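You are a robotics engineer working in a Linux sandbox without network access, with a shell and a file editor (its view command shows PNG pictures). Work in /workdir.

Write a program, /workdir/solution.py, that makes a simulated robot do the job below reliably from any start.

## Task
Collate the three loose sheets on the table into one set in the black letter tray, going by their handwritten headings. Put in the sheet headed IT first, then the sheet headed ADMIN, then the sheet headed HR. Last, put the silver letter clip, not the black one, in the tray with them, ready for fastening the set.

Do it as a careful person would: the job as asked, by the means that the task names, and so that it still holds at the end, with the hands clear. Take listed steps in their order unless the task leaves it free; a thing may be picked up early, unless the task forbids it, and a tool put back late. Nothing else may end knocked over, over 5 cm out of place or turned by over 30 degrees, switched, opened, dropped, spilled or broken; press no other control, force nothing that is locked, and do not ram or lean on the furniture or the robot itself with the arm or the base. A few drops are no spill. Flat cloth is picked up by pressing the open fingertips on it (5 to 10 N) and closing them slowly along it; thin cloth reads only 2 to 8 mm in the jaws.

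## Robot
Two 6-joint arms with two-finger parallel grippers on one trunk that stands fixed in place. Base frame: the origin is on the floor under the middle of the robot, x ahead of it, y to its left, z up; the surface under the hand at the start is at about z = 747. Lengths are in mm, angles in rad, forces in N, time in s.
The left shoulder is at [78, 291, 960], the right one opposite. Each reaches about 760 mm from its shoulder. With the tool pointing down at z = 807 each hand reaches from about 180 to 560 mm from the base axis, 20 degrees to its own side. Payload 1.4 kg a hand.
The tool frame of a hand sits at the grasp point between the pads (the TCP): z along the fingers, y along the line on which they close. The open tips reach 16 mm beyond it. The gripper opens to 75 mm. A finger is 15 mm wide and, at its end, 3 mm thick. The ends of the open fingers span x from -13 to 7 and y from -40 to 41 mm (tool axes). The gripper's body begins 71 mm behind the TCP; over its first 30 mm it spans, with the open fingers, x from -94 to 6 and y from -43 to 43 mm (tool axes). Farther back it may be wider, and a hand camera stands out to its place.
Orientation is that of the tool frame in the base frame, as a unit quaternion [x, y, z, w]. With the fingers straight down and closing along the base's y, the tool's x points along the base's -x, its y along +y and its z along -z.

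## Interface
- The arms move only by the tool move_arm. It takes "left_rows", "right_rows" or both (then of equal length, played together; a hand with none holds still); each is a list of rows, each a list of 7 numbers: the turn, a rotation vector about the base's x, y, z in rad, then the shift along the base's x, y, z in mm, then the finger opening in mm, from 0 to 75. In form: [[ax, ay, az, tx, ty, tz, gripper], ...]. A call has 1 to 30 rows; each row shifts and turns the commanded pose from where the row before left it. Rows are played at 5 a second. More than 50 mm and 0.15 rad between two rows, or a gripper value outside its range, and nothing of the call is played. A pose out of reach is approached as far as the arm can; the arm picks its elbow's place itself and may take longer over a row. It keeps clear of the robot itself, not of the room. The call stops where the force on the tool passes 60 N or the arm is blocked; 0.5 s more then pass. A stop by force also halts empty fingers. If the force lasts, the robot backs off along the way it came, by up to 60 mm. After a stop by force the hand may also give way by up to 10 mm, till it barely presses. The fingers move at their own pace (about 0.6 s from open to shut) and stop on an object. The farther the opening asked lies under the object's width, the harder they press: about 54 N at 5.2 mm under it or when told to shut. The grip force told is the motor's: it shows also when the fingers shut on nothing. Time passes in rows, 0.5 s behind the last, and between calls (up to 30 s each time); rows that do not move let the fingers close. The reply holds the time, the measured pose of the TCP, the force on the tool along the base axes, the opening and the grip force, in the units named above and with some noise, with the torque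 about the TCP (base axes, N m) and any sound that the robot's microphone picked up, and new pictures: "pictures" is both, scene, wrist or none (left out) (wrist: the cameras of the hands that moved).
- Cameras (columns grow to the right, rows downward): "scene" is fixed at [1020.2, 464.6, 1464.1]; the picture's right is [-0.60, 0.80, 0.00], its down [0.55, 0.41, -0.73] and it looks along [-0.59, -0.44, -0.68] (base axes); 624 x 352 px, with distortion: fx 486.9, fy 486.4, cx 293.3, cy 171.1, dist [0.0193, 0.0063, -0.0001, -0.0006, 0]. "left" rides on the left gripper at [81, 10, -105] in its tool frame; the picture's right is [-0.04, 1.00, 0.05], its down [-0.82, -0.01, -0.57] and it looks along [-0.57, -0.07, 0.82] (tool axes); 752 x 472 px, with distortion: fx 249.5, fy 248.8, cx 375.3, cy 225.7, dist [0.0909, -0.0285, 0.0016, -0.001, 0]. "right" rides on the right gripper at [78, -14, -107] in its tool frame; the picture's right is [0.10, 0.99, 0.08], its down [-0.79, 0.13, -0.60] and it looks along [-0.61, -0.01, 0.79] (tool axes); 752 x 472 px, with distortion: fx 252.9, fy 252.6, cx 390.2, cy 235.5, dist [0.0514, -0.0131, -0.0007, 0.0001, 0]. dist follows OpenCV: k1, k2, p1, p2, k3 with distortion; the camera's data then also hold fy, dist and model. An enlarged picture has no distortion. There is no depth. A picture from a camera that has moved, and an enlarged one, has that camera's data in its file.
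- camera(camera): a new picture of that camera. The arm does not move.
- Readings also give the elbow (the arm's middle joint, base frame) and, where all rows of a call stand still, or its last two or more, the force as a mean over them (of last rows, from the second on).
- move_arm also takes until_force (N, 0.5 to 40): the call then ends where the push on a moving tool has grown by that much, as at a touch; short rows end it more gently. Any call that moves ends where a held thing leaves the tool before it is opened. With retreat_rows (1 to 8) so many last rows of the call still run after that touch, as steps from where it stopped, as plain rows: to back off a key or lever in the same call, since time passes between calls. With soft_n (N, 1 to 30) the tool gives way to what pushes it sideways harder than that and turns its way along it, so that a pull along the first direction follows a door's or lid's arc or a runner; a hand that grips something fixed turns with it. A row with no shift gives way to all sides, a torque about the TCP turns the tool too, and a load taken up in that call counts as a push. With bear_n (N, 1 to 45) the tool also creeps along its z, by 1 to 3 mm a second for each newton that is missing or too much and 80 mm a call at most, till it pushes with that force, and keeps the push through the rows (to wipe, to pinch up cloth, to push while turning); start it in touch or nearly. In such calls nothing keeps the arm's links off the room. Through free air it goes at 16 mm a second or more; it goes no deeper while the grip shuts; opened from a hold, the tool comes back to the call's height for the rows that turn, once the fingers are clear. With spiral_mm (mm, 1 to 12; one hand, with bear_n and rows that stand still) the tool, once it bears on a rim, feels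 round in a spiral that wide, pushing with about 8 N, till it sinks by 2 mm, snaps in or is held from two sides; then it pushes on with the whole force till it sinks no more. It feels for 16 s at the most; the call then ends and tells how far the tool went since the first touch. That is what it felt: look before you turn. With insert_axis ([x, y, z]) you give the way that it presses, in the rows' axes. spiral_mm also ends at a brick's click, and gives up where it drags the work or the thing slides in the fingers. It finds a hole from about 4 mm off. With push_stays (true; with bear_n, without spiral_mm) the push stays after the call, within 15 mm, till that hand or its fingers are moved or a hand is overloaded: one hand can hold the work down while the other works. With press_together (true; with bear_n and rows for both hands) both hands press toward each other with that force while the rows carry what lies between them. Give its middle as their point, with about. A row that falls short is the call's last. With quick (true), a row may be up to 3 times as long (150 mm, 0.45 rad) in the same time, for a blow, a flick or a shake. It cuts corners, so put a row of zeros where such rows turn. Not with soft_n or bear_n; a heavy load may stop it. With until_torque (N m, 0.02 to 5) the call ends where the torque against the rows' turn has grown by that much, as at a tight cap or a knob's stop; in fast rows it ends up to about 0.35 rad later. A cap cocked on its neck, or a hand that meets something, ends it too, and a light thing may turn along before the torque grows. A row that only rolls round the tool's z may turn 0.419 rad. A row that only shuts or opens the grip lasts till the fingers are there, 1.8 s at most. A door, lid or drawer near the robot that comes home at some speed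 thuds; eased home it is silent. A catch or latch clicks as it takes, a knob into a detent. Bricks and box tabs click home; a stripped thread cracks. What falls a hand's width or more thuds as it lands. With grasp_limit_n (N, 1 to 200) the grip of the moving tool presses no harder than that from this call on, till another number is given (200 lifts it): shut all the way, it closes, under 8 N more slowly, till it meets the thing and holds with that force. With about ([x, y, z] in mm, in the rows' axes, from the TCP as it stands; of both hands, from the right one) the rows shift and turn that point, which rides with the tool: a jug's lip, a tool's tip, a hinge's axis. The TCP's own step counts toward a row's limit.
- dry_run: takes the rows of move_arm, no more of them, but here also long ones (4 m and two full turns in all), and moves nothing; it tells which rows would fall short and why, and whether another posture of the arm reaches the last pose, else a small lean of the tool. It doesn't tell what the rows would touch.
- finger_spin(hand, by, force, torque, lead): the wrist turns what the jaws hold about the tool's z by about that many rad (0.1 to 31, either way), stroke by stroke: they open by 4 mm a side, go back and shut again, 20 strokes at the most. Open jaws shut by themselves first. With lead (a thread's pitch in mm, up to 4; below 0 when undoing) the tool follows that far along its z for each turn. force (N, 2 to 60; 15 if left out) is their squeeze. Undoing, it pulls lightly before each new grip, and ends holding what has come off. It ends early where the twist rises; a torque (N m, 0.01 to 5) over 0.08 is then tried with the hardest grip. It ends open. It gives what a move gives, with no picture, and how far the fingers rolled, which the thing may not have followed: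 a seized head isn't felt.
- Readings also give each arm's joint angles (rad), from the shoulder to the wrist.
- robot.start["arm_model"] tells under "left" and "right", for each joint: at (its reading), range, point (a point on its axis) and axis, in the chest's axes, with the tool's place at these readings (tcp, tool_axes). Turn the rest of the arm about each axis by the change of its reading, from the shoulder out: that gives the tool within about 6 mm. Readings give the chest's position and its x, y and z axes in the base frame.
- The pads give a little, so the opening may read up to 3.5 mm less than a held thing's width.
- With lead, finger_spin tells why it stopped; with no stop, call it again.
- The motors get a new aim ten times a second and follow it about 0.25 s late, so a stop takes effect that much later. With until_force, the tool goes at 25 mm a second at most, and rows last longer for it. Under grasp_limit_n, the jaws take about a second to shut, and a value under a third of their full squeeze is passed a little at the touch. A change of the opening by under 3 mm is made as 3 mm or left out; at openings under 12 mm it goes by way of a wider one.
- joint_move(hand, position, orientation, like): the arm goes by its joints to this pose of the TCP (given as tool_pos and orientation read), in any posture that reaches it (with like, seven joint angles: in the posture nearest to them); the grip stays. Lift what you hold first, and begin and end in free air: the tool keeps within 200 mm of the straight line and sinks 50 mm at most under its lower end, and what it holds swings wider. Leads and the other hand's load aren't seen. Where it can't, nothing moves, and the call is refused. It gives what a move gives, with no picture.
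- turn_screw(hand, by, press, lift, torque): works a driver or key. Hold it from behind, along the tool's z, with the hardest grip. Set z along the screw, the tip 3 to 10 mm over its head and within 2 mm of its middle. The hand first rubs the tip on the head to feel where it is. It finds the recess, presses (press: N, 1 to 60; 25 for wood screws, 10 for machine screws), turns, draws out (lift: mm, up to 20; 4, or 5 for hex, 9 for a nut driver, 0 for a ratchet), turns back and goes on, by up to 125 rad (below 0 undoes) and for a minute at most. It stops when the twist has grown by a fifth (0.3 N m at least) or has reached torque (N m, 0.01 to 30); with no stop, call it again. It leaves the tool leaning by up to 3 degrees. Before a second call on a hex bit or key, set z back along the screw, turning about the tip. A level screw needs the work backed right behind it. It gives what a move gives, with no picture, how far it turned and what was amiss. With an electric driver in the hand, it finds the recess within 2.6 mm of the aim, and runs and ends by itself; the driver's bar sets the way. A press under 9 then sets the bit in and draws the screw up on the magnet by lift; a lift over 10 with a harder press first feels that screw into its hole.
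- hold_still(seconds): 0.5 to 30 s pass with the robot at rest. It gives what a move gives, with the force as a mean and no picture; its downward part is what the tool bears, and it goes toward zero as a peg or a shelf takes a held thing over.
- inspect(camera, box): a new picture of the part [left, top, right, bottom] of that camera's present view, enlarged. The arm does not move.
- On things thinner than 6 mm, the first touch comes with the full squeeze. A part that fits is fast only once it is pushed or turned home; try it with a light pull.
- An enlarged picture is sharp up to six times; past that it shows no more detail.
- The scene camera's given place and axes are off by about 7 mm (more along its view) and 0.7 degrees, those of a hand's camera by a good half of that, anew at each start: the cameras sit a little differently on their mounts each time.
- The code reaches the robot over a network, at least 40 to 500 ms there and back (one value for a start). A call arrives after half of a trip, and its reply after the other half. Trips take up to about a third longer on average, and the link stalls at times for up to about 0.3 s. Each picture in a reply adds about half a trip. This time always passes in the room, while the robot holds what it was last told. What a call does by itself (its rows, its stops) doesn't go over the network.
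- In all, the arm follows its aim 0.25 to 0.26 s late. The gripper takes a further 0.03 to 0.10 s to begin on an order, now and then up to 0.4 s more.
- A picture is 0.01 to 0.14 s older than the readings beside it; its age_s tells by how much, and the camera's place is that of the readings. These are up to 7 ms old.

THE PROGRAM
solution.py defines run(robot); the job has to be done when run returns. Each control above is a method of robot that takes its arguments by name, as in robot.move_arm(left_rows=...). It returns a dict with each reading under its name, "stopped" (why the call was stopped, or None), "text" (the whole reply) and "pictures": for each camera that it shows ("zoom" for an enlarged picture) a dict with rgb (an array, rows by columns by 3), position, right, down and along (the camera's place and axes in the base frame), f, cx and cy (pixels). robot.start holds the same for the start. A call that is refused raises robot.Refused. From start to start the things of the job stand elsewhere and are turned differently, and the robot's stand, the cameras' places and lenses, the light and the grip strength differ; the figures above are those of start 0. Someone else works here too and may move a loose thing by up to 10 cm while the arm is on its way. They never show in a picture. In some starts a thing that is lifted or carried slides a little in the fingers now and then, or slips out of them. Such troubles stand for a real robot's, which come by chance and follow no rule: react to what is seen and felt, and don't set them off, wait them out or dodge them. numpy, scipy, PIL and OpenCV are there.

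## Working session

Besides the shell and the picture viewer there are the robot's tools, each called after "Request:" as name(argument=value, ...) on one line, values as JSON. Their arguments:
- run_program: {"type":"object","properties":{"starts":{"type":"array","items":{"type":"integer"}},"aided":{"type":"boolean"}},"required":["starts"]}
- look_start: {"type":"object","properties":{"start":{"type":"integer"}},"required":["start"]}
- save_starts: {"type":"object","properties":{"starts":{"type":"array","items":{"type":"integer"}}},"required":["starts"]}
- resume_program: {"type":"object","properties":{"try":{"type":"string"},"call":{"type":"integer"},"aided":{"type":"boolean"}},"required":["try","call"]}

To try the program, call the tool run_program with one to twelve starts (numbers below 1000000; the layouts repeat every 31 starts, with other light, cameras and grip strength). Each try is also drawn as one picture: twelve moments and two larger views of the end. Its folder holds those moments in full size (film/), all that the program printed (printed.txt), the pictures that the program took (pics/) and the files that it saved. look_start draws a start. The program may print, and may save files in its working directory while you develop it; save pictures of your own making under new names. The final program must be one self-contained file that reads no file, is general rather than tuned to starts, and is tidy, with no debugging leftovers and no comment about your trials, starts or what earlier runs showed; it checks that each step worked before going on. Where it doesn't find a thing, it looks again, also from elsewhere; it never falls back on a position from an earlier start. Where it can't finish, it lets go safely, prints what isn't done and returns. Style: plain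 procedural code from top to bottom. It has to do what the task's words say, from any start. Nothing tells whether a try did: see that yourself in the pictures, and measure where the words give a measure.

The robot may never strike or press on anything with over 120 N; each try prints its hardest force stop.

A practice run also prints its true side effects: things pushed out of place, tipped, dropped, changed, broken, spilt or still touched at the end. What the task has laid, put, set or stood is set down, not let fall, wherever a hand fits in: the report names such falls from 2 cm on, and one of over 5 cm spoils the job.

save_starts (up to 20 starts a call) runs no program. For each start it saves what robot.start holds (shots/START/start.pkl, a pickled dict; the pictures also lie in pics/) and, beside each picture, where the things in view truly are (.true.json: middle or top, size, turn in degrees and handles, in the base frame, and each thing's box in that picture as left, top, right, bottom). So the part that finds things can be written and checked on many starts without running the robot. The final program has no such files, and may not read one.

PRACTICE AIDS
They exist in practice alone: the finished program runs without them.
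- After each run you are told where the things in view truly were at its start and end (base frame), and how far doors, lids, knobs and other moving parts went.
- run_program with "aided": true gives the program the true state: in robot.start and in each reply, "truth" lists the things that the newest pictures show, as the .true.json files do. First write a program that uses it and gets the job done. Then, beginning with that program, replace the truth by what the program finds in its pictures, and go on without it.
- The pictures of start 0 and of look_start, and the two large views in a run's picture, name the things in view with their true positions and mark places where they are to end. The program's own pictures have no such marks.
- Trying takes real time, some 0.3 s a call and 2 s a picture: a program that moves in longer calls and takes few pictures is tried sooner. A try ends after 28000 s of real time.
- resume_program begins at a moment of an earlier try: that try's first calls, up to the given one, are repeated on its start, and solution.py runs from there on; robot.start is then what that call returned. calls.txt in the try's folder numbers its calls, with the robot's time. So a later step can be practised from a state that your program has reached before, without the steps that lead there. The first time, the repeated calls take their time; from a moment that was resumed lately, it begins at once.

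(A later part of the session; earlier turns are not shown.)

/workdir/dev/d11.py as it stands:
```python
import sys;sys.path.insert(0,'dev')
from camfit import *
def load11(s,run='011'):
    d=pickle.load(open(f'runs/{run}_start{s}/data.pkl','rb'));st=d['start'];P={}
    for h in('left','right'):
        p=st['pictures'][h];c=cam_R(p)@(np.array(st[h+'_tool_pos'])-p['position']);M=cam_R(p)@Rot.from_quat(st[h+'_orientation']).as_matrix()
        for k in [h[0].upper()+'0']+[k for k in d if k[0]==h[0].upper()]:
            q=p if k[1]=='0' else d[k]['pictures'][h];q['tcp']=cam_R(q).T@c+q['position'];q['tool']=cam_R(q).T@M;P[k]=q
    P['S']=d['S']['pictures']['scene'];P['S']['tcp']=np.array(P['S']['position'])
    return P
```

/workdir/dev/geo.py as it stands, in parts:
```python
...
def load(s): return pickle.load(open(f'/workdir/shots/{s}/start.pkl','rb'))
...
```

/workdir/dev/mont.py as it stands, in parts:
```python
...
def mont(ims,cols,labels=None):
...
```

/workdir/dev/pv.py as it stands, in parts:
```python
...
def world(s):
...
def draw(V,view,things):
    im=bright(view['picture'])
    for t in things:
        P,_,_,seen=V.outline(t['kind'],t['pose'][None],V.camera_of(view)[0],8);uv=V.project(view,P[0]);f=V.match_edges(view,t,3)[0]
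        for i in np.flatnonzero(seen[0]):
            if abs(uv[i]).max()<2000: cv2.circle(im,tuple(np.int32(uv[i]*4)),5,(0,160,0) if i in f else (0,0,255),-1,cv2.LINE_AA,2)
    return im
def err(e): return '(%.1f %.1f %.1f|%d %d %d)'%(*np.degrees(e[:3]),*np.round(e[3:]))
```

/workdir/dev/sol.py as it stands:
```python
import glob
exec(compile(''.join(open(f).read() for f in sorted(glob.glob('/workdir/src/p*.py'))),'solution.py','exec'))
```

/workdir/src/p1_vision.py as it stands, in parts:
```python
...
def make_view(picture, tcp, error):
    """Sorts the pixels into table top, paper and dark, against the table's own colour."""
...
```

View /workdir/start0/pics/000_scene.png

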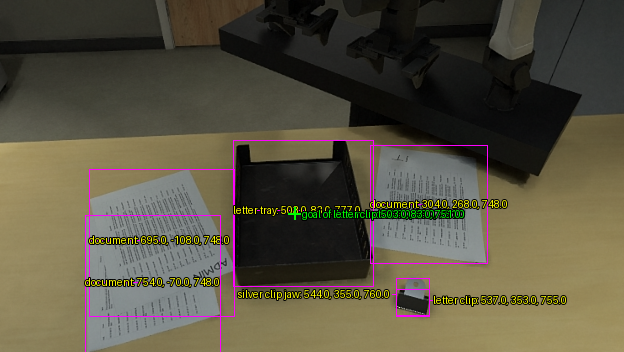

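```bash
cd /workdir && ls runs/009_start0 runs/010_start0 runs/011_start0; cat runs/009_start0/log.txt | cut -c1-200 | head -80; cat dev/tab.py dev/geo.py dev/mont.py dev/camfit.py
```

```text
runs/009_start0:
calls.txt
film
film.png
log.txt
pics
printed.txt
solution.py

runs/010_start0:
calls.txt
film
film.png
log.txt
pics
printed.txt
solution.py

runs/011_start0:
calls.txt
data.pkl
film
film.png
log.txt
pics
printed.txt
solution.py
tray {'C': array([503.,  83., 747.]), 'B': array([[ 0.8,  0.7,  0. ],
       [-0.7,  0.8,  0. ],
       [ 0. ,  0. ,  1. ]]), 'ty': np.float64(0.7155849933176751), 'size': [236.0, 319.0, 60.0]}
r go [ 330 -330 1000] e [-2.1  1.   1.5] dr [-0.1 -0.1 -0. ] F [-7  2 -4] w 75.0 0.0 
l go [330 400 930] e [-4.2 -1.1  0.6] dr [0.  0.5 0.3] F [-4 -3 -1] w 30.5 0.1 
l go [372 448 851] e [-0.2 -0.5  1.8] dr [ 0.6 -0.  -0.2] F [-4 -7  1] w 30.5 0.0 
l go [372 448 779] e [-2.2 -1.1  2.2] dr [ 0.1  0.5 -0.2] F [-2 -4  3] w 30.5 0.1 
l t [372 448 776] e [-1.6 -1.   3.1] dr [ 0.3  0.4 -0.3] F [-2 -4  2] w 30.5 0.0 
l t [372 448 773] e [-1.4 -0.4  4.1] dr [ 0.3  0.4 -0.3] F [-2 -3  2] w 30.5 0.0 
l t [372 448 770] e [-1.4 -0.4  7. ] dr [ 0.1  0.4 -0.3] F [-2 -4  5] w 30.5 0.1 
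l t [372 448 767] e [-1.1 -0.9 10. ] dr [-0.3  0.5 -0.1] F [-3 -4  4] w 30.5 0.1 
l go [372 448 772] e [-1.1 -0.8  5.2] dr [-0.3  0.5 -0.1] F [0 1 3] w 30.5 0.1 
l go [377 438 772] e [-3.9  6.4  5.1] dr [-0.3  1.1  0.8] F [1 8 0] w 30.2 0.0 
l go [382 428 772] e [-4.1 10.4  4.8] dr [0.2 0.5 1. ] F [0 8 1] w 30.2 0.0 
l go [386 418 772] e [-2.6 10.6  4.7] dr [0.5 0.3 1.1] F [0 8 1] w 30.2 0.1 
l go [391 408 772] e [-2.  11.1  4.4] dr [0.5 0.1 1. ] F [0 8 2] w 30.2 0.0 
## in2 tcp [134, 329, 29] NL,NR,FR,FL [[-142, 413, 2], [-201, 211, 3], [85, 128, 0], [142, 330, 8]] top 8.0 1.0
l go [359 382 780] e [-1.9 -1.1 -2.2] dr [-0.8  0.6  0.2] F [ 2  3 -2] w 30.5 0.0 
## in3 tcp [85, 321, 30] NL,NR,FR,FL [[-143, 412, 2], [-201, 211, 3], [85, 128, 0], [139, 327, 28]] top 28.0 1.0
l go [362 375 775] e [-3.2  0.1 -1.9] dr [-0.3  0.6 -0.2] F [0 2 0] w 1.5 53.7 
l grip [362 375 775] e [-3.1 -0.  -2. ] dr [-0.3  0.6 -0.2] F [1 2 1] w 1.5 53.7 
## grip tcp [83, 315, 26] NL,NR,FR,FL [[-146, 402, 7], [-204, 201, 2], [82, 120, 0], [136, 316, 30]] top 30.0 1.0
grip in sheet 94.94105241156595 74.22157076608039
l go [389 387 895] e [-4.8  1.1 -4.8] dr [-0.1  0.8 -0.2] F [-1  0 -2] w 1.5 54.1 
l go [ 402  366 1047] e [-2.2  3.4 -6.3] dr [0.8 0.1 0.1] F [ 0  0 -1] w 1.5 53.8 
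## lift tcp [111, 284, 294] NL,NR,FR,FL [[-101, 363, 198], [-98, 186, 86], [140, 103, 239], [161, 301, 304]] top 304.0 0.77
l go [ 443  296 1117] e [-1.2  1.5 -6.5] dr [-0.3  0.3 -0.3] F [-3  0 -3] w 1.5 53.8 
l grip [ 443  296 1117] e [-1.3  1.5 -6.5] dr [-0.3  0.3 -0.3] F [-1  1 -2] w 1.5 54.3 
## hang tcp [95, 202, 364] NL,NR,FR,FL [[-109, 287, 264], [-112, 109, 154], [116, 19, 318], [146, 218, 375]] top 375.0 0.75
l go [ 545   80 1117] e [-2.9  2.7  1.7] dr [ 0.2 -0.4 -0.2] F [1 0 1] w 1.5 53.6 
## at tcp [30, -26, 372] NL,NR,FR,FL [[-175, 56, 271], [-175, -122, 162], [49, -212, 331], [78, -12, 386]] top 386.0 0.75
l go [ 545   80 1027] e [-0.8  1.7  5.2] dr [ 0.2 -0.7 -0.2] F [ 0 -1  3] w 1.5 53.9 
## at tcp [30, -28, 285] NL,NR,FR,FL [[-172, 55, 182], [-172, -123, 73], [48, -214, 246], [79, -14, 300]] top 300.0 0.74
l go [541 116 947] e [-0.7 -1.1  6.1] dr [ 0.1 -0.8 -0. ] F [-4  0  2] w 1.5 54.0 
## at tcp [49, 0, 206] NL,NR,FR,FL [[-177, 62, 132], [-184, -131, 57], [93, -179, 135], [96, 12, 222]] top 222.0 0.84
l go [537 166 877] e [ 1.  -1.4  6.4] dr [ 0.1 -1.3 -0.1] F [0 0 2] w 1.5 54.0 
## at tcp [80, 38, 136] NL,NR,FR,FL [[-129, 115, 42], [-164, -82, 17], [116, -145, 85], [128, 49, 153]] top 153.0 0.88
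l go [533 194 817] e [-0.9 -2.6  5.2] dr [-0.7 -0.7 -0.2] F [-7 -1  1] w 1.5 54.6 
## at tcp [93, 63, 75] NL,NR,FR,FL [[-148, 94, 35], [-147, -112, 6], [150, -113, 9], [142, 72, 91]] top 91.0 0.97
l go [529 198 787] e [1.7 0.3 5.4] dr [-0.8 -0.7  0.2] F [-4  0  1] w 1.5 54.3 
## at tcp [96, 68, 45] NL,NR,FR,FL [[-135, 96, 16], [-137, -112, 29], [155, -105, 49], [148, 78, 62]] top 62.0 0.99
l grip [529 198 787] e [1.  1.1 4.5] dr [-0.5 -0.6  0.1] F [-4  0  1] w 25.2 0.0 
## open tcp [96, 69, 44] NL,NR,FR,FL [[-145, 98, 9], [-145, -111, 6], [152, -111, 13], [143, 82, 66]] top 66.0 1.0
l go [515 214 826] e [ 0.6 -0.  -4.8] dr [0.2 0.4 0.3] F [ 6  0 -2] w 25.2 0.1 
## out tcp [95, 90, 75] NL,NR,FR,FL [[-147, 98, 6], [-145, -112, 6], [152, -110, 4], [149, 98, 22]] top 22.0 1.0
l go [495 236 926] e [-1.4  0.8 -9.8] dr [0.3 1.1 0.3] F [ 2 -1 -2] w 25.2 0.0 
## end tcp [94, 122, 170] NL,NR,FR,FL [[-147, 98, 6], [-145, -112, 6], [152, -110, 4], [149, 98, 22]] top 22.0 1.0
import json,pickle,numpy as np
def truth(s):
    T={}
    for c in ['scene','left','right']:
        for t in json.load(open(f'shots/{s}/pics/000_{c}.true.json'))['things']:
            T[(t['name'],tuple(t.get('centre',t.get('top'))))]=t
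    return list(T.values())
if __name__=='__main__':
  for s in range(34):
    d=pickle.load(open(f'shots/{s}/start.pkl','rb'))
    o=f'{s:2d} '
    for t in sorted(truth(s),key=lambda t:(t['name'],t.get('centre',[0])[0])):
        if t['name']=='document':
            c=np.array(t['own_corners']);a=c[1]-c[0];b=c[3]-c[0]
            o+='D(%d,%d %.0f %dx%d z%d) '%(*t['centre'][:2],np.degrees(np.arctan2(b[1],b[0])),np.linalg.norm(a),np.linalg.norm(b),t['top_z']-t['centre'][2])
        elif t['name'] in('letter clip','letter tray'):
            o+='%s(%d,%d,%d %.0f %d) '%(t['name'][7:],*t['centre'][:2],t['foot_top_z'][0],t['yaw'],t['size'][0])
        elif t['name'] not in ('tray','silver clip jaw'): o+=t['name']
    print(o)
import numpy as np,cv2,pickle,json
def cam_R(p): return np.array([p['right'],p['down'],p['along']],float)
def project(p,P):
    P=np.asarray(P,float);q=(P-np.array(p['position']))@cam_R(p).T
    z=np.maximum(q[...,2],1e-3);x=q[...,0]/z;y=q[...,1]/z
    d=p.get('dist')
    if d is not None:
        k1,k2,p1,p2,k3=d;r2=np.minimum(x*x+y*y,4.0);f=1+k1*r2+k2*r2**2+k3*r2**3
        x,y=x*f+2*p1*x*y+p2*(r2+2*x*x),y*f+p1*(r2+2*y*y)+2*p2*x*y
    return np.stack([p['f']*x+p['cx'],p.get('fy',p['f'])*y+p['cy']],-1)
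def top(p,z,x0=0,x1=1100,y0=-600,y1=700,s=1.5):
    X,Y=np.meshgrid(np.arange(x1,x0,-s),np.arange(y1,y0,-s),indexing='ij')
    uv=project(p,np.stack([X,Y,X*0+z],-1)).astype(np.float32)
    return cv2.remap(p['rgb'],uv[...,0],uv[...,1],cv2.INTER_CUBIC)
def load(s): return pickle.load(open(f'/workdir/shots/{s}/start.pkl','rb'))
def loadpic(f):
    p=json.load(open(f[:-4]+'.json'));p['rgb']=cv2.imread(f)[...,::-1].copy();return p
def ray(p,uv):
    K=np.array([[p['f'],0,p['cx']],[0,p.get('fy',p['f']),p['cy']],[0,0,1]])
    x=cv2.undistortPoints(np.array([[uv]],float),K,np.array(p.get('dist',np.zeros(5)),float))[0,0]
    d=np.array([*x,1])@cam_R(p);return d/np.linalg.norm(d)
def hit(p,uv,z):
    d=ray(p,uv);return np.array(p['position'])+d*(z-p['position'][2])/d[2]
def drawbox(im,p,lo,hi,col,s=1):
    import itertools
    for ax in range(3):
        for c in itertools.product(*[(lo[i],hi[i]) if i!=ax else (0,) for i in range(3)]):
            P=np.tile(np.array(c,float),(40,1));P[:,ax]=np.linspace(lo[ax],hi[ax],40)
            q=(P-p['position'])@cam_R(p).T;P=P[(q[:,2]>0)&(np.hypot(q[:,0],q[:,1])<1.7*q[:,2])]
            if len(P)>1: cv2.polylines(im,[np.int32(project(p,P)*s)],False,col,1)
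def bright(p): 
    i=p['rgb'][...,::-1];return (255*(np.clip(i/np.percentile(i,99.5),0,1))**.5).astype(np.uint8).copy()
import cv2,numpy as np,sys
def mont(ims,cols,labels=None):
    h=max(i.shape[0] for i in ims);w=max(i.shape[1] for i in ims)
    rows=(len(ims)+cols-1)//cols
    out=np.zeros((rows*h,cols*w,3),np.uint8)
    for k,i in enumerate(ims):
        if i.ndim==2:i=cv2.cvtColor(i,cv2.COLOR_GRAY2BGR)
        i=i.copy()
        if labels: cv2.putText(i,str(labels[k]),(4,16),0,0.55,(0,255,255),1)
        out[k//cols*h:k//cols*h+i.shape[0],k%cols*w:k%cols*w+i.shape[1]]=i
    return out
if __name__=='__main__':
    out=sys.argv[1];cols=int(sys.argv[2]);fs=sys.argv[3:]
    cv2.imwrite(out,mont([cv2.imread(f) for f in fs],cols,[f[-24:] for f in fs]))
import sys;sys.path.insert(0,'dev')
from geo import *;from tab import truth
from scipy.spatial.transform import Rotation as Rot
from scipy.optimize import least_squares
from scipy.ndimage import map_coordinates
np.set_printoptions(precision=1,suppress=True,linewidth=200)
def moved(p,x,c):
    R=Rot.from_rotvec(x[:3]);q=dict(p)
    for k in('right','down','along'):q[k]=R.apply(p[k])
    q['position']=R.apply(np.array(p['position'])-c)+c+x[3:6];return q
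def fitcam(p,quads,c):
    L=np.log(cv2.GaussianBlur(p['rgb'].astype(np.float32),(0,0),1)+4);B=L[...,2];ch=B-L[...,:2].mean(-1)
    P=[];N=[]
    for q in quads:
        for i in range(4):
            a,b=q[i],q[(i+1)%4];t=np.linspace(.05,.95,30)[:,None];d=(b-a)/np.linalg.norm(b-a)
            P.append(a+t*(b-a));N.append(np.tile([d[1],-d[0],0],(30,1)))
    P=np.vstack(P);N=np.vstack(N);x=np.zeros(6)
    for w in(30,20,10,5,4):
        q=moved(p,x,c);a=project(q,P);tt=project(q,P+np.cross([0,0,1],N))-a;nn=np.c_[tt[:,1],-tt[:,0]];nn/=np.linalg.norm(nn,axis=1)[:,None];nn*=np.sign(((project(q,P+N)-a)*nn).sum(1))[:,None]
        s=np.arange(-w,w+.1,.25);S=lambda I,o:map_coordinates(I,(a[:,None]+nn[:,None]*(s+o)[None,:,None]).transpose(2,0,1)[::-1],order=1,cval=np.nan)
        ok=(S(ch,-3)-S(ch,3)>.3)&(S(B,-3)-S(B,3)>.25);g=np.where(ok,S(np.exp(B),-1)-S(np.exp(B),1),0);j=g.argmax(1);k=g.max(1)>0
        tg=a+nn*s[j][:,None]
        f=lambda x:np.r_[((project(moved(p,x,c),P[k])-tg[k])*nn[k]).sum(1),x[:3]/.1,x[3:]/15]
        r=least_squares(f,x,loss='soft_l1',x_scale=[.01]*3+[3]*3);x=r.x
    return x,k.reshape(-1,30).sum(1),np.median(abs(r.fun))
if __name__=='__main__':
  for s in list(range(14))+[31,32,33,34]:
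    d=load(s);T=truth(s);z=[t for t in T if t['name']=='letter tray'][0]['foot_top_z'][0]
    D=sorted([t for t in T if t['name']=='document'],key=lambda t:t['centre'][0]);Q=[np.array(t['own_corners']) for t in D]
    for q in Q:q[:,2]=z+1
    x,k,e=fitcam(d['pictures']['left'],Q[:1],np.array(d['left_tool_pos']))
    print(s,np.array(d['left_tool_pos']),'rot',np.degrees(x[:3]),'tcp',x[3:],k,round(e,2))
```

```bash
cd /workdir && sed -n '/^def run/,$p' runs/009_start0/solution.py; echo ------; sed -n '/^def dragsim/,$p' runs/010_start0/solution.py; cut -c1-170 runs/010_start0/log.txt | head -75
```

```text
def run(robot):
    r=setup(robot);k=layout(r);C,ty,n,m,z=trayf(r);print('tray',TF)
    last=[docs(r)[0]['centre']]
    def look(tag):
        r=robot.camera(camera='scene');C0=TF['C'];trayf(r)
        if np.linalg.norm(C0-TF['C'])>2: print('## TRAY MOVED',TF['C']-C0)
        d=docs(r)[0]
        print('##',tag,'tcp',tf(a.pos()),'NL,NR,FR,FL',tf(d['own_corners']),'top',d['top_z']-z,d['lies_open'])
        return r
    a=Arm(robot,'left');b=Arm(robot,'right');b.go([330,-330,1000],frame(-.1))
    c,y,u,v=sheet(docs(r)[0],z);E=c[3]-u*10;R=frame(y-1.57,1.05,-1.57);g=30
    a.go([330,400,930],frame(.4),g);a.go(tip(E+v*25,R,g)+Z*80,R);a.by(-Z*72)
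    z0=touch(a);a.by(Z*(z0-a.p[2]-5))
    for i in range(4): a.by(-v*11,step=5)
    look('in2')
    a.by(-u*40+Z*8-v*10,step=5);look('in3')
    a.by(-v*8-Z*5,g=0,step=3);a.grip(0,2);look('grip')
    G=a.pos()-c.mean(0);gn,gm=G@u,G@v;print('grip in sheet',gn,gm)
    a.go(a.p+Z*120+u*30,step=20)
    R=frame(ty-1.57,1.1,-1.57)
    a.go(C+n*110+m*280+Z*300,R,step=20);look('lift');C=TF['C']
    a.go(C+n*gn+m*200+Z*370,R,step=20);a.grip(0,5);look('hang')
    C=TF['C'];ty=TF['ty'];n,m=uv(ty)
    def at(dn,dm,h,t,dy=0): a.go(C+n*dn+m*dm+Z*h,frame(ty-1.57+dy,t,-1.57),step=15);look('at')
    if k in(13,0):
        for q in((30,-30,370,1.1),(30,-30,280,1.1),(50,0,200,1.0),(80,40,130,.9),(gn,gm-10,70,.7),(gn,gm-5,40,.5)): at(*q)
    else:
        for q in((-40,-90,370,1.2),(-40,-90,260,1.2),(0,-40,170,1.2),(50,20,120,1.1),(gn,gm-10,80,.9),(gn,gm-5,40,.6)): at(*q)
    a.grip(25,3,pictures='wrist');look('open');a.by(-a.R.apply([0,0,45]),step=8);look('out');a.by(Z*100+m*30,pictures='wrist');look('end')
------
def dragsim(c,y,P,D):
    r0=Rot.from_rotvec([0,0,-y]).apply(P-c)
    for i in range(10):
        r=Rot.from_rotvec([0,0,y]).apply(r0);y+=np.cross(r,D/10)[2]/(98**2+r@r)
    return P+D-Rot.from_rotvec([0,0,y]).apply(r0),y
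def run(robot):
  r=setup(robot);k=layout(r);C,ty,n,m,z=trayf(r)
  a=Arm(robot,'right');l=Arm(robot,'left');l.go([300,400,1000],frame(.3))
  def look(tag):
        r=robot.camera(camera='scene');C0=TF['C'];trayf(r)
        if np.linalg.norm(C0-TF['C'])>2: print('## TRAY MOVED',TF['C']-C0)
        D=[d for d in thing(r,'document') if tf(d['centre'])[1]<150]
        print('##',tag,tf(a.pos()),*[str(tf(d['own_corners'])).replace(' ','') for d in D])
        return D
  for it in(0,1):
    a.go([430,-280,960],frame(.3,.4,.7),0)
    for stroke in range(3):
        D=[d for d in look('before') if tf(d['centre'])[1]<-150];d=min(D,key=lambda d:tf(d['centre'])[0])
        c,y,u,v=sheet(d,z);E=(c[0]+c[1])/2;over=-282-(E-C)@n;print('## over',over,np.degrees(y-ty))
        if over>42: break
        best=None
        for aa in(30,50,80,100):
          for b in range(-80,81,10):
            P=E+u*aa+v*b
            if np.hypot(P[0]-60,P[1]+300)>700: continue
            L=min((P-C)@n+282-25,52-over)
            for j in range(2):
                c2,y2=dragsim(c.mean(0),y,P,-n*L);o2=-282-(c2-uv(y2)[0]*148.5-C)@n;L=min((P-C)@n+282-25,L+52-o2)
            cost=abs(y2-ty)*200+abs(o2-52)*(1 if over>-60 or k in(3,25) else 0)+abs(b)*.1+aa*.2
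            if best is None or cost<best[0]: best=cost,P,L,aa,b,np.degrees(y2-ty),o2
        _,P,L=best[:3];print('## plan',np.array(best[2:]))
        az=np.arctan2(P[1]+300,P[0]-60);R=frame(az+.3,.75,1.57);Q=tip(P,R)
        a.go(Q+Z*90,R,0);a.go(Q+Z*8);z0=touch(a,4);a.by(Z*(z0-a.p[2]-16))
        a.go(a.p-n*(L+5),step=10);a.by(Z*25+n*4,step=5);a.by(Z*80,pictures='wrist')
    R=frame(y,1.15,1.57)
    a.go(E-u*60+Z*100,R,40);settle(a,tip(E-u*25-Z*20,R,40));settle(a,tip(E+u*28-Z*18,R,40),step=10);a.grip(40,pictures='wrist')
    a.go(a.p+Z*1,g=0);a.grip(0,2);look('gripped')
    G=a.pos()-c.mean(0);gn,gm=G@u,G@v;print('## grip in sheet',gn,gm)
    a.by(Z*120+u*20,step=20);a.by(Z*140+u*100,step=20);look('lift')
    C,ty=TF['C'],TF['ty'];n,m=uv(ty)
    def at(dn,dm,h,t,dy=0,**kw): a.go(TF['C']+TF['B'][0]*dn+TF['B'][1]*dm+Z*h,frame(TF['ty']+dy,t,1.57),step=15,**kw);look('at')
    t=1.3 if k in(0,3) else 1.1
    at(-100,-290,370,t);at(30,0,370,t);at(30,0,290,t,pictures='wrist');at(-20,0,235,t);at(-80,0,170,t);at(-130,0,100,1.2);at(-150,0,40,1.15,pictures='wrist');at(gn,gm,25,1.15,pictures='wrist')
    a.grip(16,2);a.by(-n*50+Z*22,step=10);a.by(Z*100-n*10,pictures='wrist');look('end');a.by(Z*100)
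l go [ 300  400 1000] e [-2.2  1.  -0.8] dr [0.5 0.1 0.3] F [-4 -3 -3] w 75.0 0.0 
r go [ 430 -280  960] e [-4.3 -0.5 -0.3] dr [ 0.   0.5 -0.2] F [-5  1 -2] w 0.0 41.6 
## before [-297, -224, 213] [[-157,-226,2],[-81,-421,0],[196,-315,1],[120,-119,0]] [[-81,-213,0],[-30,-417,2],[258,-346,3],[208,-143,4]]
## over -162.87288672785098 21.313337397316538
## plan [176.7  30.  -30.    0.5   5.3]
r go [ 658 -230  851] e [-2.3 -3.7  2. ] dr [-0.6  0.2 -0.1] F [-8  0  2] w 0.0 42.2 
r go [ 658 -230  769] e [ 2.8 -2.9  7.8] dr [-0.4 -0.6 -0.2] F [ 0 -1  2] w 0.0 41.9 
r t [ 658 -230  765] e [ 2.8 -2.8  8.3] dr [-0.4 -0.6 -0.2] F [ 1 -2  2] w 0.0 41.7 
r t [ 658 -230  761] e [ 2.5 -2.9  8.4] dr [-0.4 -0.6 -0.2] F [0 0 2] w 0.0 41.1 
r t [ 658 -230  757] e [ 3.  -2.9 10. ] dr [-0.3 -0.8 -0.3] F [0 0 3] w 0.0 41.6 
r t [ 658 -230  753] e [ 3.9 -2.8 13.6] dr [-0.3 -1.1 -0.2] F [-4 -1  4] w 0.0 42.1 
r go [ 658 -230  750] e [ 5.  -2.4 15.6] dr [-0.2 -1.7 -0.1] F [-4  0  3] w 0.0 41.3 
r go [ 521 -350  750] e [12.1  2.9 13.7] dr [ 1.1 -2.9  0.6] F [ 6 -1 -1] w 0.0 41.8 
r go [ 524 -347  775] e [-1.   1.2 -4.3] dr [ 0.8  0.3 -0. ] F [ 3 -1 -3] w 0.0 41.5 
r go [ 524 -347  855] e [-2.4  1.6 -6.1] dr [0.9 0.8 0.1] F [ 2 -1 -2] w 0.0 41.3 
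## before [-267, -335, 102] [[-303,-204,2],[-271,-412,0],[23,-366,1],[-10,-158,0]] [[-81,-213,1],[-30,-417,2],[258,-346,3],[208,-143,4]]
## over 5.144140118233736 8.922418187135992
## plan [ 51.8  80.  -40.    0.4  51.5]
r go [ 562 -305  851] e [-1.8 -0.2  4.5] dr [ 0.2 -0.4  0.3] F [-6  1  2] w 0.0 41.6 
r go [ 562 -305  769] e [ 0.6 -1.4  7.1] dr [ 0.1 -0.7  0.2] F [-3  0  4] w 0.0 41.8 
r t [ 562 -305  765] e [ 0.3 -1.6  6.5] dr [ 0.1 -0.6  0.3] F [0 0 2] w 0.0 41.8 
r t [ 562 -305  761] e [-0.2 -0.8  6.4] dr [ 0.1 -0.5  0.4] F [-2  0  2] w 0.0 41.4 
r t [ 562 -305  757] e [ 1.3 -0.5  8.6] dr [ 0.1 -1.   0.4] F [-2  0  3] w 0.0 41.5 
r t [ 562 -305  753] e [ 3.9 -1.1 12.4] dr [ 0.  -1.8  0.4] F [-4  1  5] w 0.0 41.6 
r go [ 562 -305  749] e [ 5.3 -0.8 15.8] dr [ 0.1 -2.4  0.4] F [-5  1  5] w 0.0 41.8 
r go [ 519 -342  749] e [13.9  2.4 15. ] dr [ 1.  -3.6  0.6] F [4 0 1] w 0.0 41.2 
r go [ 522 -340  774] e [ 1.1  1.1 -1.6] dr [ 0.9 -0.2  0. ] F [ 3 -2 -5] w 0.0 42.2 
r go [ 522 -340  854] e [-3.2  1.9 -5.1] dr [0.9 0.7 0.1] F [ 4 -1 -3] w 0.0 41.9 
## before [-264, -328, 102] [[-339,-195,-6],[-325,-405,-5],[-30,-385,1],[-44,-175,0]] [[-81,-213,0],[-30,-417,2],[258,-346,3],[208,-143,4]]
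## over 50.372555718310196 3.863256155781928
r go [ 406 -404  847] e [-0.9 -0.7  2. ] dr [-0.6  0.4 -0.1] F [-2  6  2] w 40.0 0.1 
r go [ 428 -383  755] e [-0.4 -1.8  6. ] dr [ 0.1 -0.3 -0. ] F [-3  3  4] w 40.0 0.2 
r fix [ 428 -381  750] e [ 0.3 -1.8  6. ] dr [ 0.1 -0.3 -0. ] F [-2  0  1] w 40.0 0.2 
r go [ 465 -345  757] e [ 1.1 -2.6  5.6] dr [ 0.1 -0.8  0.2] F [ 0 -1  2] w 40.0 0.0 
r fix [ 464 -343  752] e [ 1.7 -3.3  5.6] dr [ 0.2 -0.7  0.2] F [-1 -1  2] w 40.0 0.0 
r fix [ 464 -342  751] e [ 2.  -3.6  6.3] dr [ 0.1 -0.8  0.2] F [ 1 -2  0] w 40.0 0.0 
r grip [ 464 -342  751] e [ 1.6 -3.5  6.1] dr [ 0.1 -0.8  0.2] F [ 0 -2  2] w 40.0 0.0 
r go [ 464 -342  752] e [ 2.  -2.6  8.1] dr [ 0.7 -1.4  0.7] F [ 0 -2  2] w 1.5 53.8 
r grip [ 464 -342  752] e [ 2.  -2.6  8.1] dr [ 0.7 -1.4  0.7] F [-1 -1  2] w 1.5 54.6 
## gripped [-309, -298, 13] [[-337,-194,14],[-324,-403,19],[-31,-388,4],[-43,-177,0]] [[-81,-213,0],[-30,-417,2],[258,-346,3],[208,-143,4]]
## grip in sheet -124.73395600016512 -0.014850887715152084
r go [ 478 -328  872] e [-2.7 -0.8 -5.6] dr [0.6 0.7 0.1] F [ 0  1 -3] w 1.5 53.7 
r go [ 549 -258 1012] e [-0.7 -1.5 -8.8] dr [0.3 0.8 0.1] F [-5  1 -2] w 1.5 54.5 
## lift [-191, -288, 256] [[-218,-183,265],[-204,-392,266],[-94,-403,20],[-119,-196,0]] [[-81,-213,1],[-30,-417,2],[258,-346,3],[208,-143,4]]
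r go [ 618 -201 1117] e [-3.3 -3.   2.9] dr [-0.2 -0.4  0.3] F [-7  0 -4] w 1.5 54.1 
## at [-104, -290, 373] [[-126,-185,373],[-127,-394,380],[-2,-423,149],[-27,-217,117]] [[-81,-213,1],[-30,-417,2],[258,-346,3],[208,-143,4]]
r go [ 526  103 1117] e [-1.8 -4.8  4.1] dr [ 0.  -0.4  0.1] F [-3 -3 -1] w 1.5 54.0 
## at [25, -2, 374] [[5,103,368],[4,-107,378],[129,-138,146],[102,67,111]] [[-81,-213,1],[-30,-417,2],[258,-346,3],[208,-143,4]]
r go [ 526  103 1037] e [-0.  -2.7  7.7] dr [-0.1 -0.2  0.1] F [2 1 3] w 1.5 53.5 
## at [28, -2, 298] [[8,102,292],[7,-108,301],[123,-140,69],[99,65,33]] [[-81,-213,1],[-30,-417,2],[258,-346,3],[208,-143,4]]
r go [488  70 982] e [-0.3 -0.7 -7.2] dr [-0.9  0.9 -0.2] F [ 6  4 -2] w 1.5 54.0 
## at [-21, 0, 228] [[-41,106,222],[-42,-104,230],[140,-114,16],[133,95,4]] [[-81,-213,1],[-30,-417,2],[258,-346,3],[208,-143,4]]
r go [443  31 917] e [ 1.9 -1.4  5.8] dr [ 0.2 -0.  -0.4] F [-1  0  2] w 1.5 54.3 
## at [-80, -2, 176] [[-99,104,173],[-102,-106,177],[135,-113,14],[120,96,4]] [[-81,-213,1],[-30,-417,2],[258,-346,3],[208,-143,4]]
r go [405  -2 847] e [ 0.8 -1.3  4.2] dr [ 0.2  0.2 -0.1] F [0 1 3] w 1.5 53.5 
## at [-130, -2, 104] [[-150,104,102],[-151,-105,109],[115,-112,4],[117,98,4]] [[-81,-213,1],[-30,-417,2],[258,-346,3],[208,-143,4]]
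r go [390 -15 787] e [ 2.2 -1.8  5. ] dr [ 0.6 -0.1 -0.4] F [1 1 3] w 1.5 54.2 
## at [-150, -3, 45] [[-156,98,65],[-164,-103,67],[116,-112,4],[119,98,4]] [[-81,-213,1],[-30,-417,2],[258,-346,3],[208,-143,4]]
r go [409   1 772] e [ 2.2 -3.3  7.3] dr [ 0.9 -0.7 -0.1] F [-3 -1  5] w 1.5 54.4 
## at [-125, -4, 32] [[-142,97,42],[-148,-111,34],[144,-113,4],[144,97,4]] [[-81,-213,1],[-30,-417,2],[258,-346,3],[208,-143,4]]
r grip [409   1 772] e [ 1.2 -3.5  5.2] dr [ 0.4 -0.3  0. ] F [-1 -2  2] w 16.0 0.0 
r go [371 -32 794] e [-2.2 -3.3 -5.7] dr [-0.5  1.2 -0.4] F [ 1  1 -6] w 16.0 0.0 
r go [364 -38 894] e [ 1.4 -0.8  1. ] dr [ 0.   0.4 -0.4] F [ 2  3 -5] w 16.0 0.0 
## TRAY MOVED [-2. -1.  0.]
## end [-182, -2, 148] [[-151,98,8],[-152,-112,13],[145,-113,4],[146,97,4]] [[-79,-214,1],[-28,-418,2],[260,-347,3],[211,-143,4]]
r go [364 -38 994] e [-0.3 -3.7 -3.2] dr [-0.2  0.8 -0.4] F [ 2  3 -3] w 16.0 0.0 
r go [ 430 -280  960] e [ 0.5 -0.2  2.1] dr [ 0.4 -0.4  0.2] F [ 2 -2  0] w 0.0 40.5 
## before [-291, -227, 215] [[-151,98,8],[-152,-112,13],[145,-113,4],[146,97,4]] [[-79,-214,1],[-28,-418,2],[260,-347,3],[211,-143,4]]
## over -226.43887727886315 13.708417365736073
## plan [233.   30.  -10.    0.5   4.9]
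r go [ 686 -177  851] e [-0.1 -6.8  6.7] dr [-0.6 -0.6 -0. ] F [-15  -1   1] w 0.0 41.4 
r go [ 686 -177  769] e [ 3.8 -6.2 11.2] dr [-0.5 -0.7 -0.2] F [ 1 -1  2] w 0.0 40.8 
r t [ 686 -177  765] e [ 3.4 -6.  10.2] dr [-0.5 -0.6 -0.2] F [8 0 0] w 0.0 41.2 
r t [ 686 -177  761] e [ 3.3 -6.  12.2] dr [-0.6 -0.8 -0.1] F [0 0 1] w 0.0 40.8 
r t [ 686 -177  757] e [ 2.7 -5.9 10.8] dr [-0.4 -0.6 -0.2] F [-2  0  1] w 0.0 40.7 
```

```bash
cd /workdir && python dev/tab.py | head -31; cat runs/010_start0/printed.txt | cut -c1-600 | head -30
```

```text
 0 D(304,268 25 210x296 z5) D(695,-108 62 208x297 z1) D(754,-70 55 210x297 z3) clip(537,353,747 109 50) tray(503,83,747 -49 236) 
 1 D(289,252 23 209x296 z6) D(667,-137 61 209x296 z4) D(728,-100 53 210x297 z3) clip(460,391,748 -91 50) tray(482,61,748 -51 246) 
 2 D(303,246 24 209x296 z6) D(688,-131 63 210x297 z5) D(746,-97 54 209x297 z3) clip(428,446,756 -2 50) tray(496,59,756 -50 274) 
 3 D(303,236 27 210x296 z5) D(707,-120 65 209x297 z3) D(766,-83 57 209x296 z4) clip(514,383,757 63 50) tray(509,59,757 -47 243) 
 4 D(268,273 31 209x296 z5) D(694,-61 69 209x297 z3) D(751,-17 61 210x297 z4) clip(571,375,760 -116 50) tray(485,109,760 -43 244) 
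 5 D(269,263 31 210x297 z6) D(695,-72 68 210x296 z5) D(750,-29 60 209x296 z3) clip(493,405,753 136 50) tray(486,99,754 -44 260) 
 6 D(279,277 33 209x297 z5) D(722,-37 72 209x296 z4) D(775,10 63 210x297 z3) clip(471,417,755 67 50) tray(504,124,755 -41 246) 
 7 D(289,273 31 209x296 z6) D(716,-60 69 209x296 z5) D(772,-16 61 209x296 z4) clip(499,402,755 132 50) tray(506,110,755 -43 258) 
 8 D(315,246 22 209x296 z5) D(689,-140 59 209x295 z13) D(752,-109 53 209x297 z4) clip(523,433,754 131 50) tray(507,54,754 -51 268) 
 9 D(274,261 32 209x296 z6) D(710,-56 71 209x296 z6) D(764,-11 63 209x296 z3) clip(401,473,754 163 50) tray(494,106,754 -41 276) 
10 D(340,202 22 209x296 z5) D(713,-189 61 210x296 z5) D(774,-156 52 210x297 z3) clip(537,319,752 -75 50) tray(531,8,752 -52 256) 
11 D(254,261 34 209x296 z6) D(704,-54 70 209x296 z1) D(752,-2 64 210x297 z4) clip(396,489,749 59 50) tray(480,110,749 -40 237) 
12 D(256,269 29 209x296 z6) D(671,-75 68 209x296 z6) D(726,-34 59 210x296 z3) clip(442,461,753 106 50) tray(464,99,753 -45 275) 
13 D(290,302 30 209x296 z6) D(711,-40 67 210x297 z1) D(767,3 60 209x296 z4) clip(536,541,754 164 50) tray(504,134,754 -44 236) 
14 D(297,263 26 209x296 z5) D(693,-102 63 210x296 z13) D(756,-63 56 209x296 z3) clip(549,386,753 -179 50) tray(501,84,753 -48 271) 
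15 D(287,274 33 209x297 z5) D(728,-41 72 209x296 z5) D(780,9 63 210x296 z4) clip(554,477,740 35 50) tray(509,122,740 -41 266) 
16 D(261,286 36 209x296 z5) D(715,-11 74 209x297 z4) D(766,38 66 209x297 z3) clip(435,444,750 71 50) tray(491,141,750 -38 247) 
17 D(279,274 34 209x297 z5) D(727,-33 72 210x296 z1) D(779,15 64 209x296 z4) clip(450,491,755 170 50) tray(506,125,755 -40 235) 
18 D(297,246 30 209x297 z6) D(718,-90 68 209x297 z3) D(776,-49 60 208x297 z3) clip(485,375,743 -47 50) tray(512,80,743 -44 243) 
19 D(328,214 24 209x296 z6) D(710,-160 60 209x294 z14) D(774,-128 54 209x296 z3) clip(637,373,752 162 50) tray(524,28,752 -50 267) 
20 D(247,276 33 209x296 z6) D(684,-46 70 210x297 z4) D(738,-1 62 209x297 z4) clip(530,378,747 46 50) tray(470,118,747 -42 261) 
21 D(258,316 33 210x297 z5) D(699,9 70 209x295 z16) D(753,50 63 210x296 z3) clip(367,502,757 56 50) tray(482,164,757 -41 268) 
22 D(290,239 33 210x296 z6) D(734,-74 72 210x297 z6) D(786,-31 63 210x296 z3) clip(475,396,759 -124 50) tray(515,84,759 -41 274) 
23 D(282,265 34 209x296 z5) D(727,-42 73 209x296 z8) D(778,0 64 210x296 z3) clip(561,405,743 116 50) tray(507,113,743 -41 254) 
24 D(242,255 29 210x296 z5) D(659,-83 66 209x297 z3) D(716,-48 59 209x297 z4) clip(541,354,754 130 50) tray(454,86,754 -45 242) 
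25 D(323,259 22 209x296 z5) D(704,-128 62 209x296 z6) D(761,-97 53 209x297 z3) clip(506,444,743 59 50) tray(516,66,743 -51 273) 
26 D(264,290 33 210x296 z6) D(704,-28 70 210x296 z3) D(757,18 63 209x296 z4) clip(544,486,753 125 50) tray(487,135,753 -41 249) 
27 D(253,282 36 209x296 z5) D(708,-13 74 210x296 z4) D(760,36 66 210x297 z4) clip(481,433,757 -6 50) tray(484,138,757 -38 259) 
28 D(267,287 31 209x297 z6) D(697,-35 66 209x296 z5) D(751,-1 61 209x296 z3) clip(549,477,745 76 50) tray(485,125,746 -43 257) 
29 D(297,225 23 210x297 z6) D(679,-148 57 209x295 z6) D(738,-124 53 210x296 z3) clip(431,407,746 174 50) tray(491,36,746 -51 269) 
30 D(270,264 34 209x296 z5) D(712,-45 73 209x296 z6) D(765,1 64 209x296 z3) clip(364,477,748 43 50) tray(493,112,748 -40 276) 
Traceback (most recent call last):
  File "solution.py", line 109, in run
    at(-100,-290,370,t);at(30,0,370,t);at(30,0,290,t,pictures='wrist');at(-20,0,235,t);at(-80,0,170,t);at(-130,0,100,1.2);at(-150,0,40,1.15,pictures='wrist');at(gn,gm,25,1.15,pictures='wrist')
    ~~^^^^^^^^^^^^^^^^^
  File "solution.py", line 107, in at
    def at(dn,dm,h,t,dy=0,**kw): a.go(TF['C']+TF['B'][0]*dn+TF['B'][1]*dm+Z*h,frame(TF['ty']+dy,t,1.57),step=15,**kw);look('at')
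                                                                                                                      ~~~~^^^^^^
  File "solution.py", line 76, in look
    r=robot.camera(camera='scene');C0=TF['C'];trayf(r)
                                              ~~~~~^^^
  File "solution.py", line 50, in trayf
    T=thing(r,'letter tray')[0];z=T['foot_top_z'][0];ty=np.radians(T['yaw']+90);n,m=uv(ty);C=np.array([*T['centre'][:2],z])
      ~~~~~~~~~~~~~~~~~~~~~~^^^
IndexError: list index out of range
```

```bash
cd /workdir && cat > /tmp/a.py <<'E'
import sys;sys.path.insert(0,'dev')
from pv import *
import sol as V
E=pickle.load(open('/tmp/errs.pkl','rb'));print(list(E)[:5])
s=2;P=load11(s);tray,S,table,clip=world(s);ims=[];L=[]
for k in['L1','L3','L5','L6','R3','R4','R5','R6']:
    v=V.make_view(P[k],P[k]['tcp'],E[s,k]);ims.append(cv2.resize(draw(V,v,[tray,table]+S),None,fx=.85,fy=.85));L.append(k+err(v['error']))
cv2.imwrite('v/a.png',mont(ims,2,L))
E
python /tmp/a.py
```

```text
[0, 1, 2, 8, 9]Traceback (most recent call last):
  File "/tmp/a.py", line 7, in <module>
    v=V.make_view(P[k],P[k]['tcp'],E[s,k]);ims.append(cv2.resize(draw(V,v,[tray,table]+S),None,fx=.85,fy=.85));L.append(k+err(v['error']))
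                                   ~^^^^^
KeyError: (2, 'L1')
```

View /workdir/v/a.png

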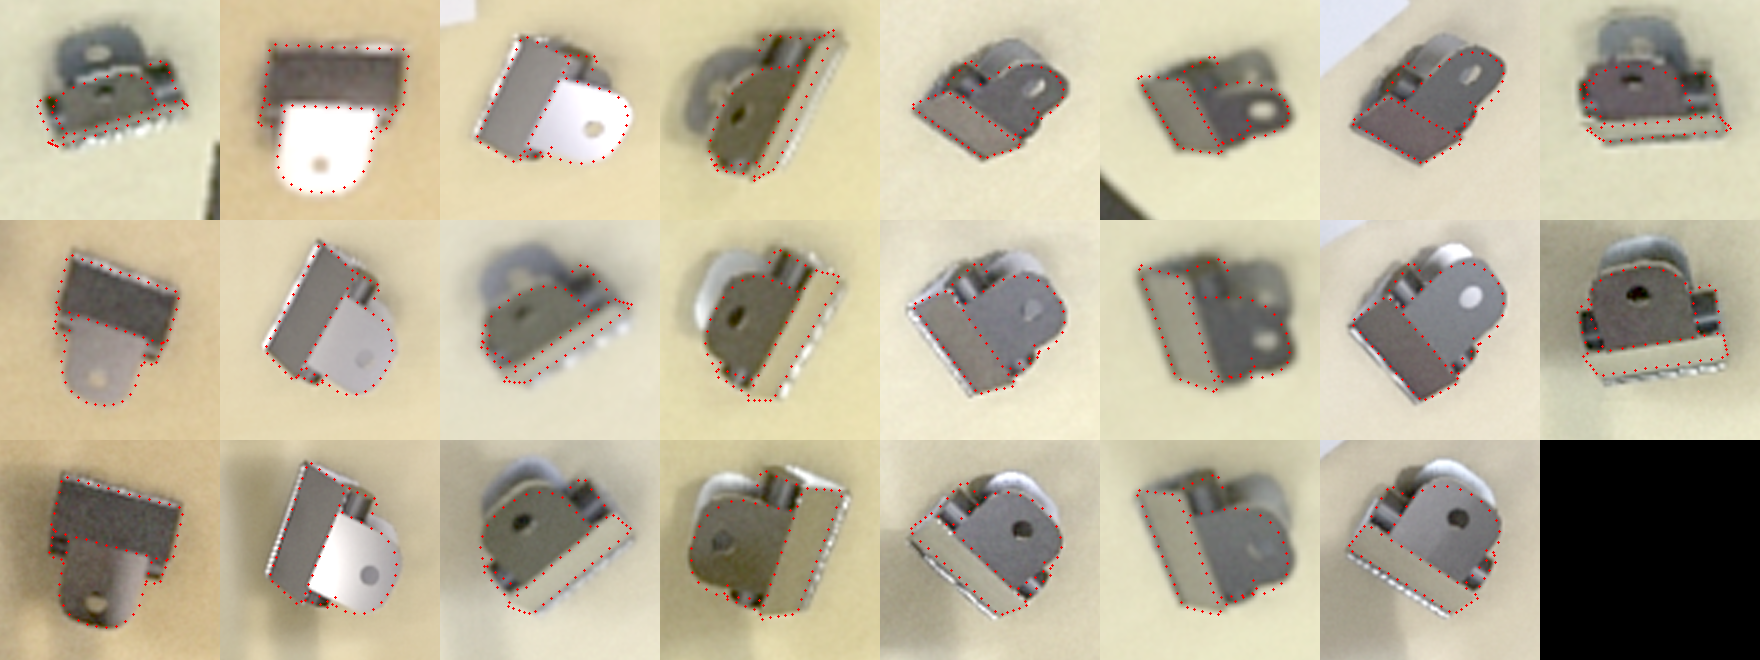

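```bash
cd /workdir && sed -i 's/E\[s,k\]/E[s][k]/' /tmp/a.py && sed -i 's/282\*/278.6*/g' dev/pv.py && python /tmp/a.py
```

```text
[0, 1, 2, 8, 9]Traceback (most recent call last):
  File "/tmp/a.py", line 7, in <module>
    v=V.make_view(P[k],P[k]['tcp'],E[s][k]);ims.append(cv2.resize(draw(V,v,[tray,table]+S),None,fx=.85,fy=.85));L.append(k+err(v['error']))
  File "solution.py", line 95, in make_view
    pickle.dump(out,open('data.pkl','wb'))
    
ValueError: setting an array element with a sequence. The requested array has an inhomogeneous shape after 1 dimensions. The detected shape was (3,) + inhomogeneous part.
```

View /workdir/v/a.png

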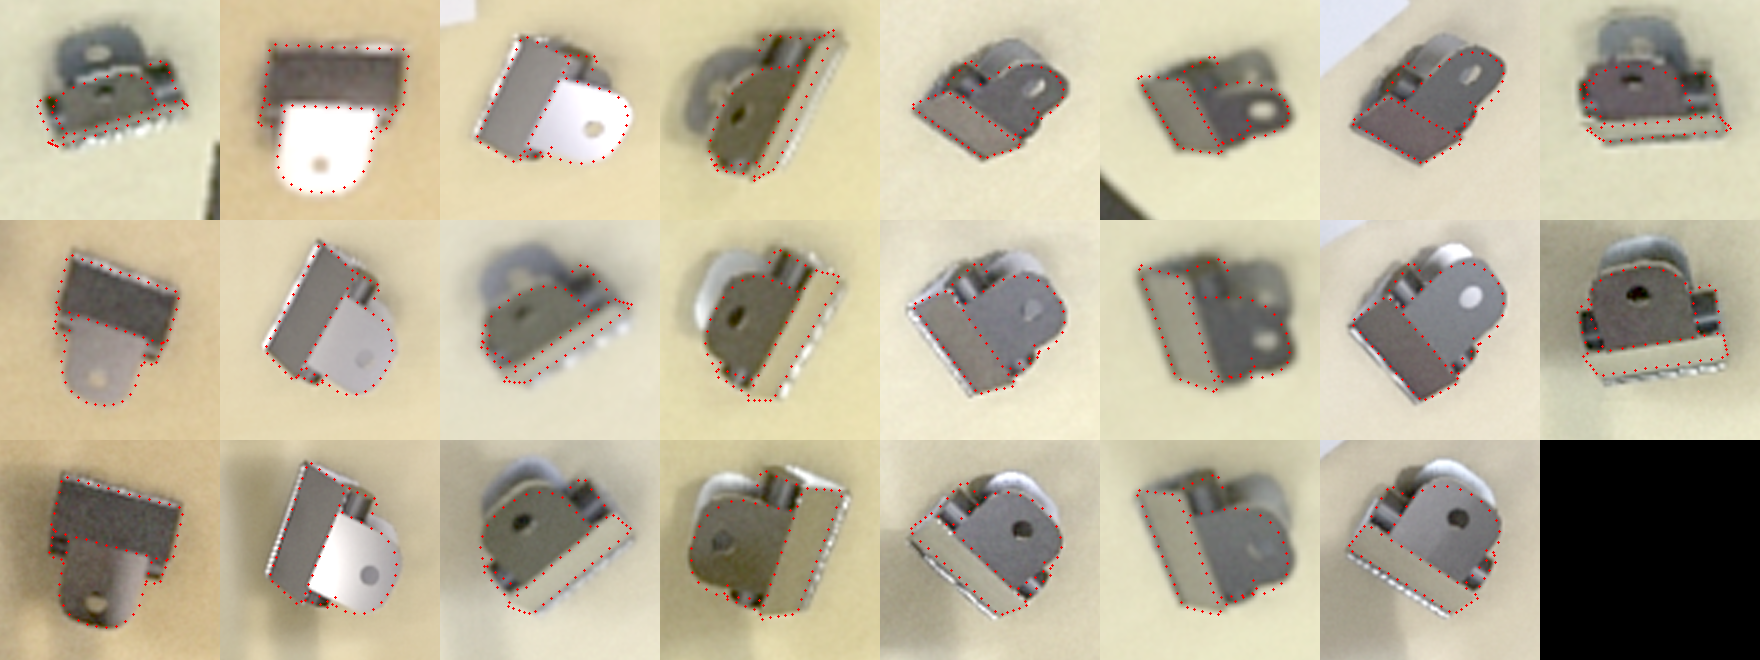

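```bash
cd /workdir && python -c "
import pickle;E=pickle.load(open('/tmp/errs.pkl','rb'));print([getattr(x,'shape',None) for x in E[2]['L1']])"; cat > dev/sol.py <<'E'
import glob
open('/tmp/sol_all.py','w').write(''.join(open(f).read() for f in sorted(glob.glob('/workdir/src/p*.py'))))
exec(compile(open('/tmp/sol_all.py').read(),'/tmp/sol_all.py','exec'))
E
sed -i 's/E\[s\]\[k\]/E[s][k][0]/' /tmp/a.py; python /tmp/a.py
```

```text
[(6,), (3,), (3, 3)]
[0, 1, 2, 8, 9]
```

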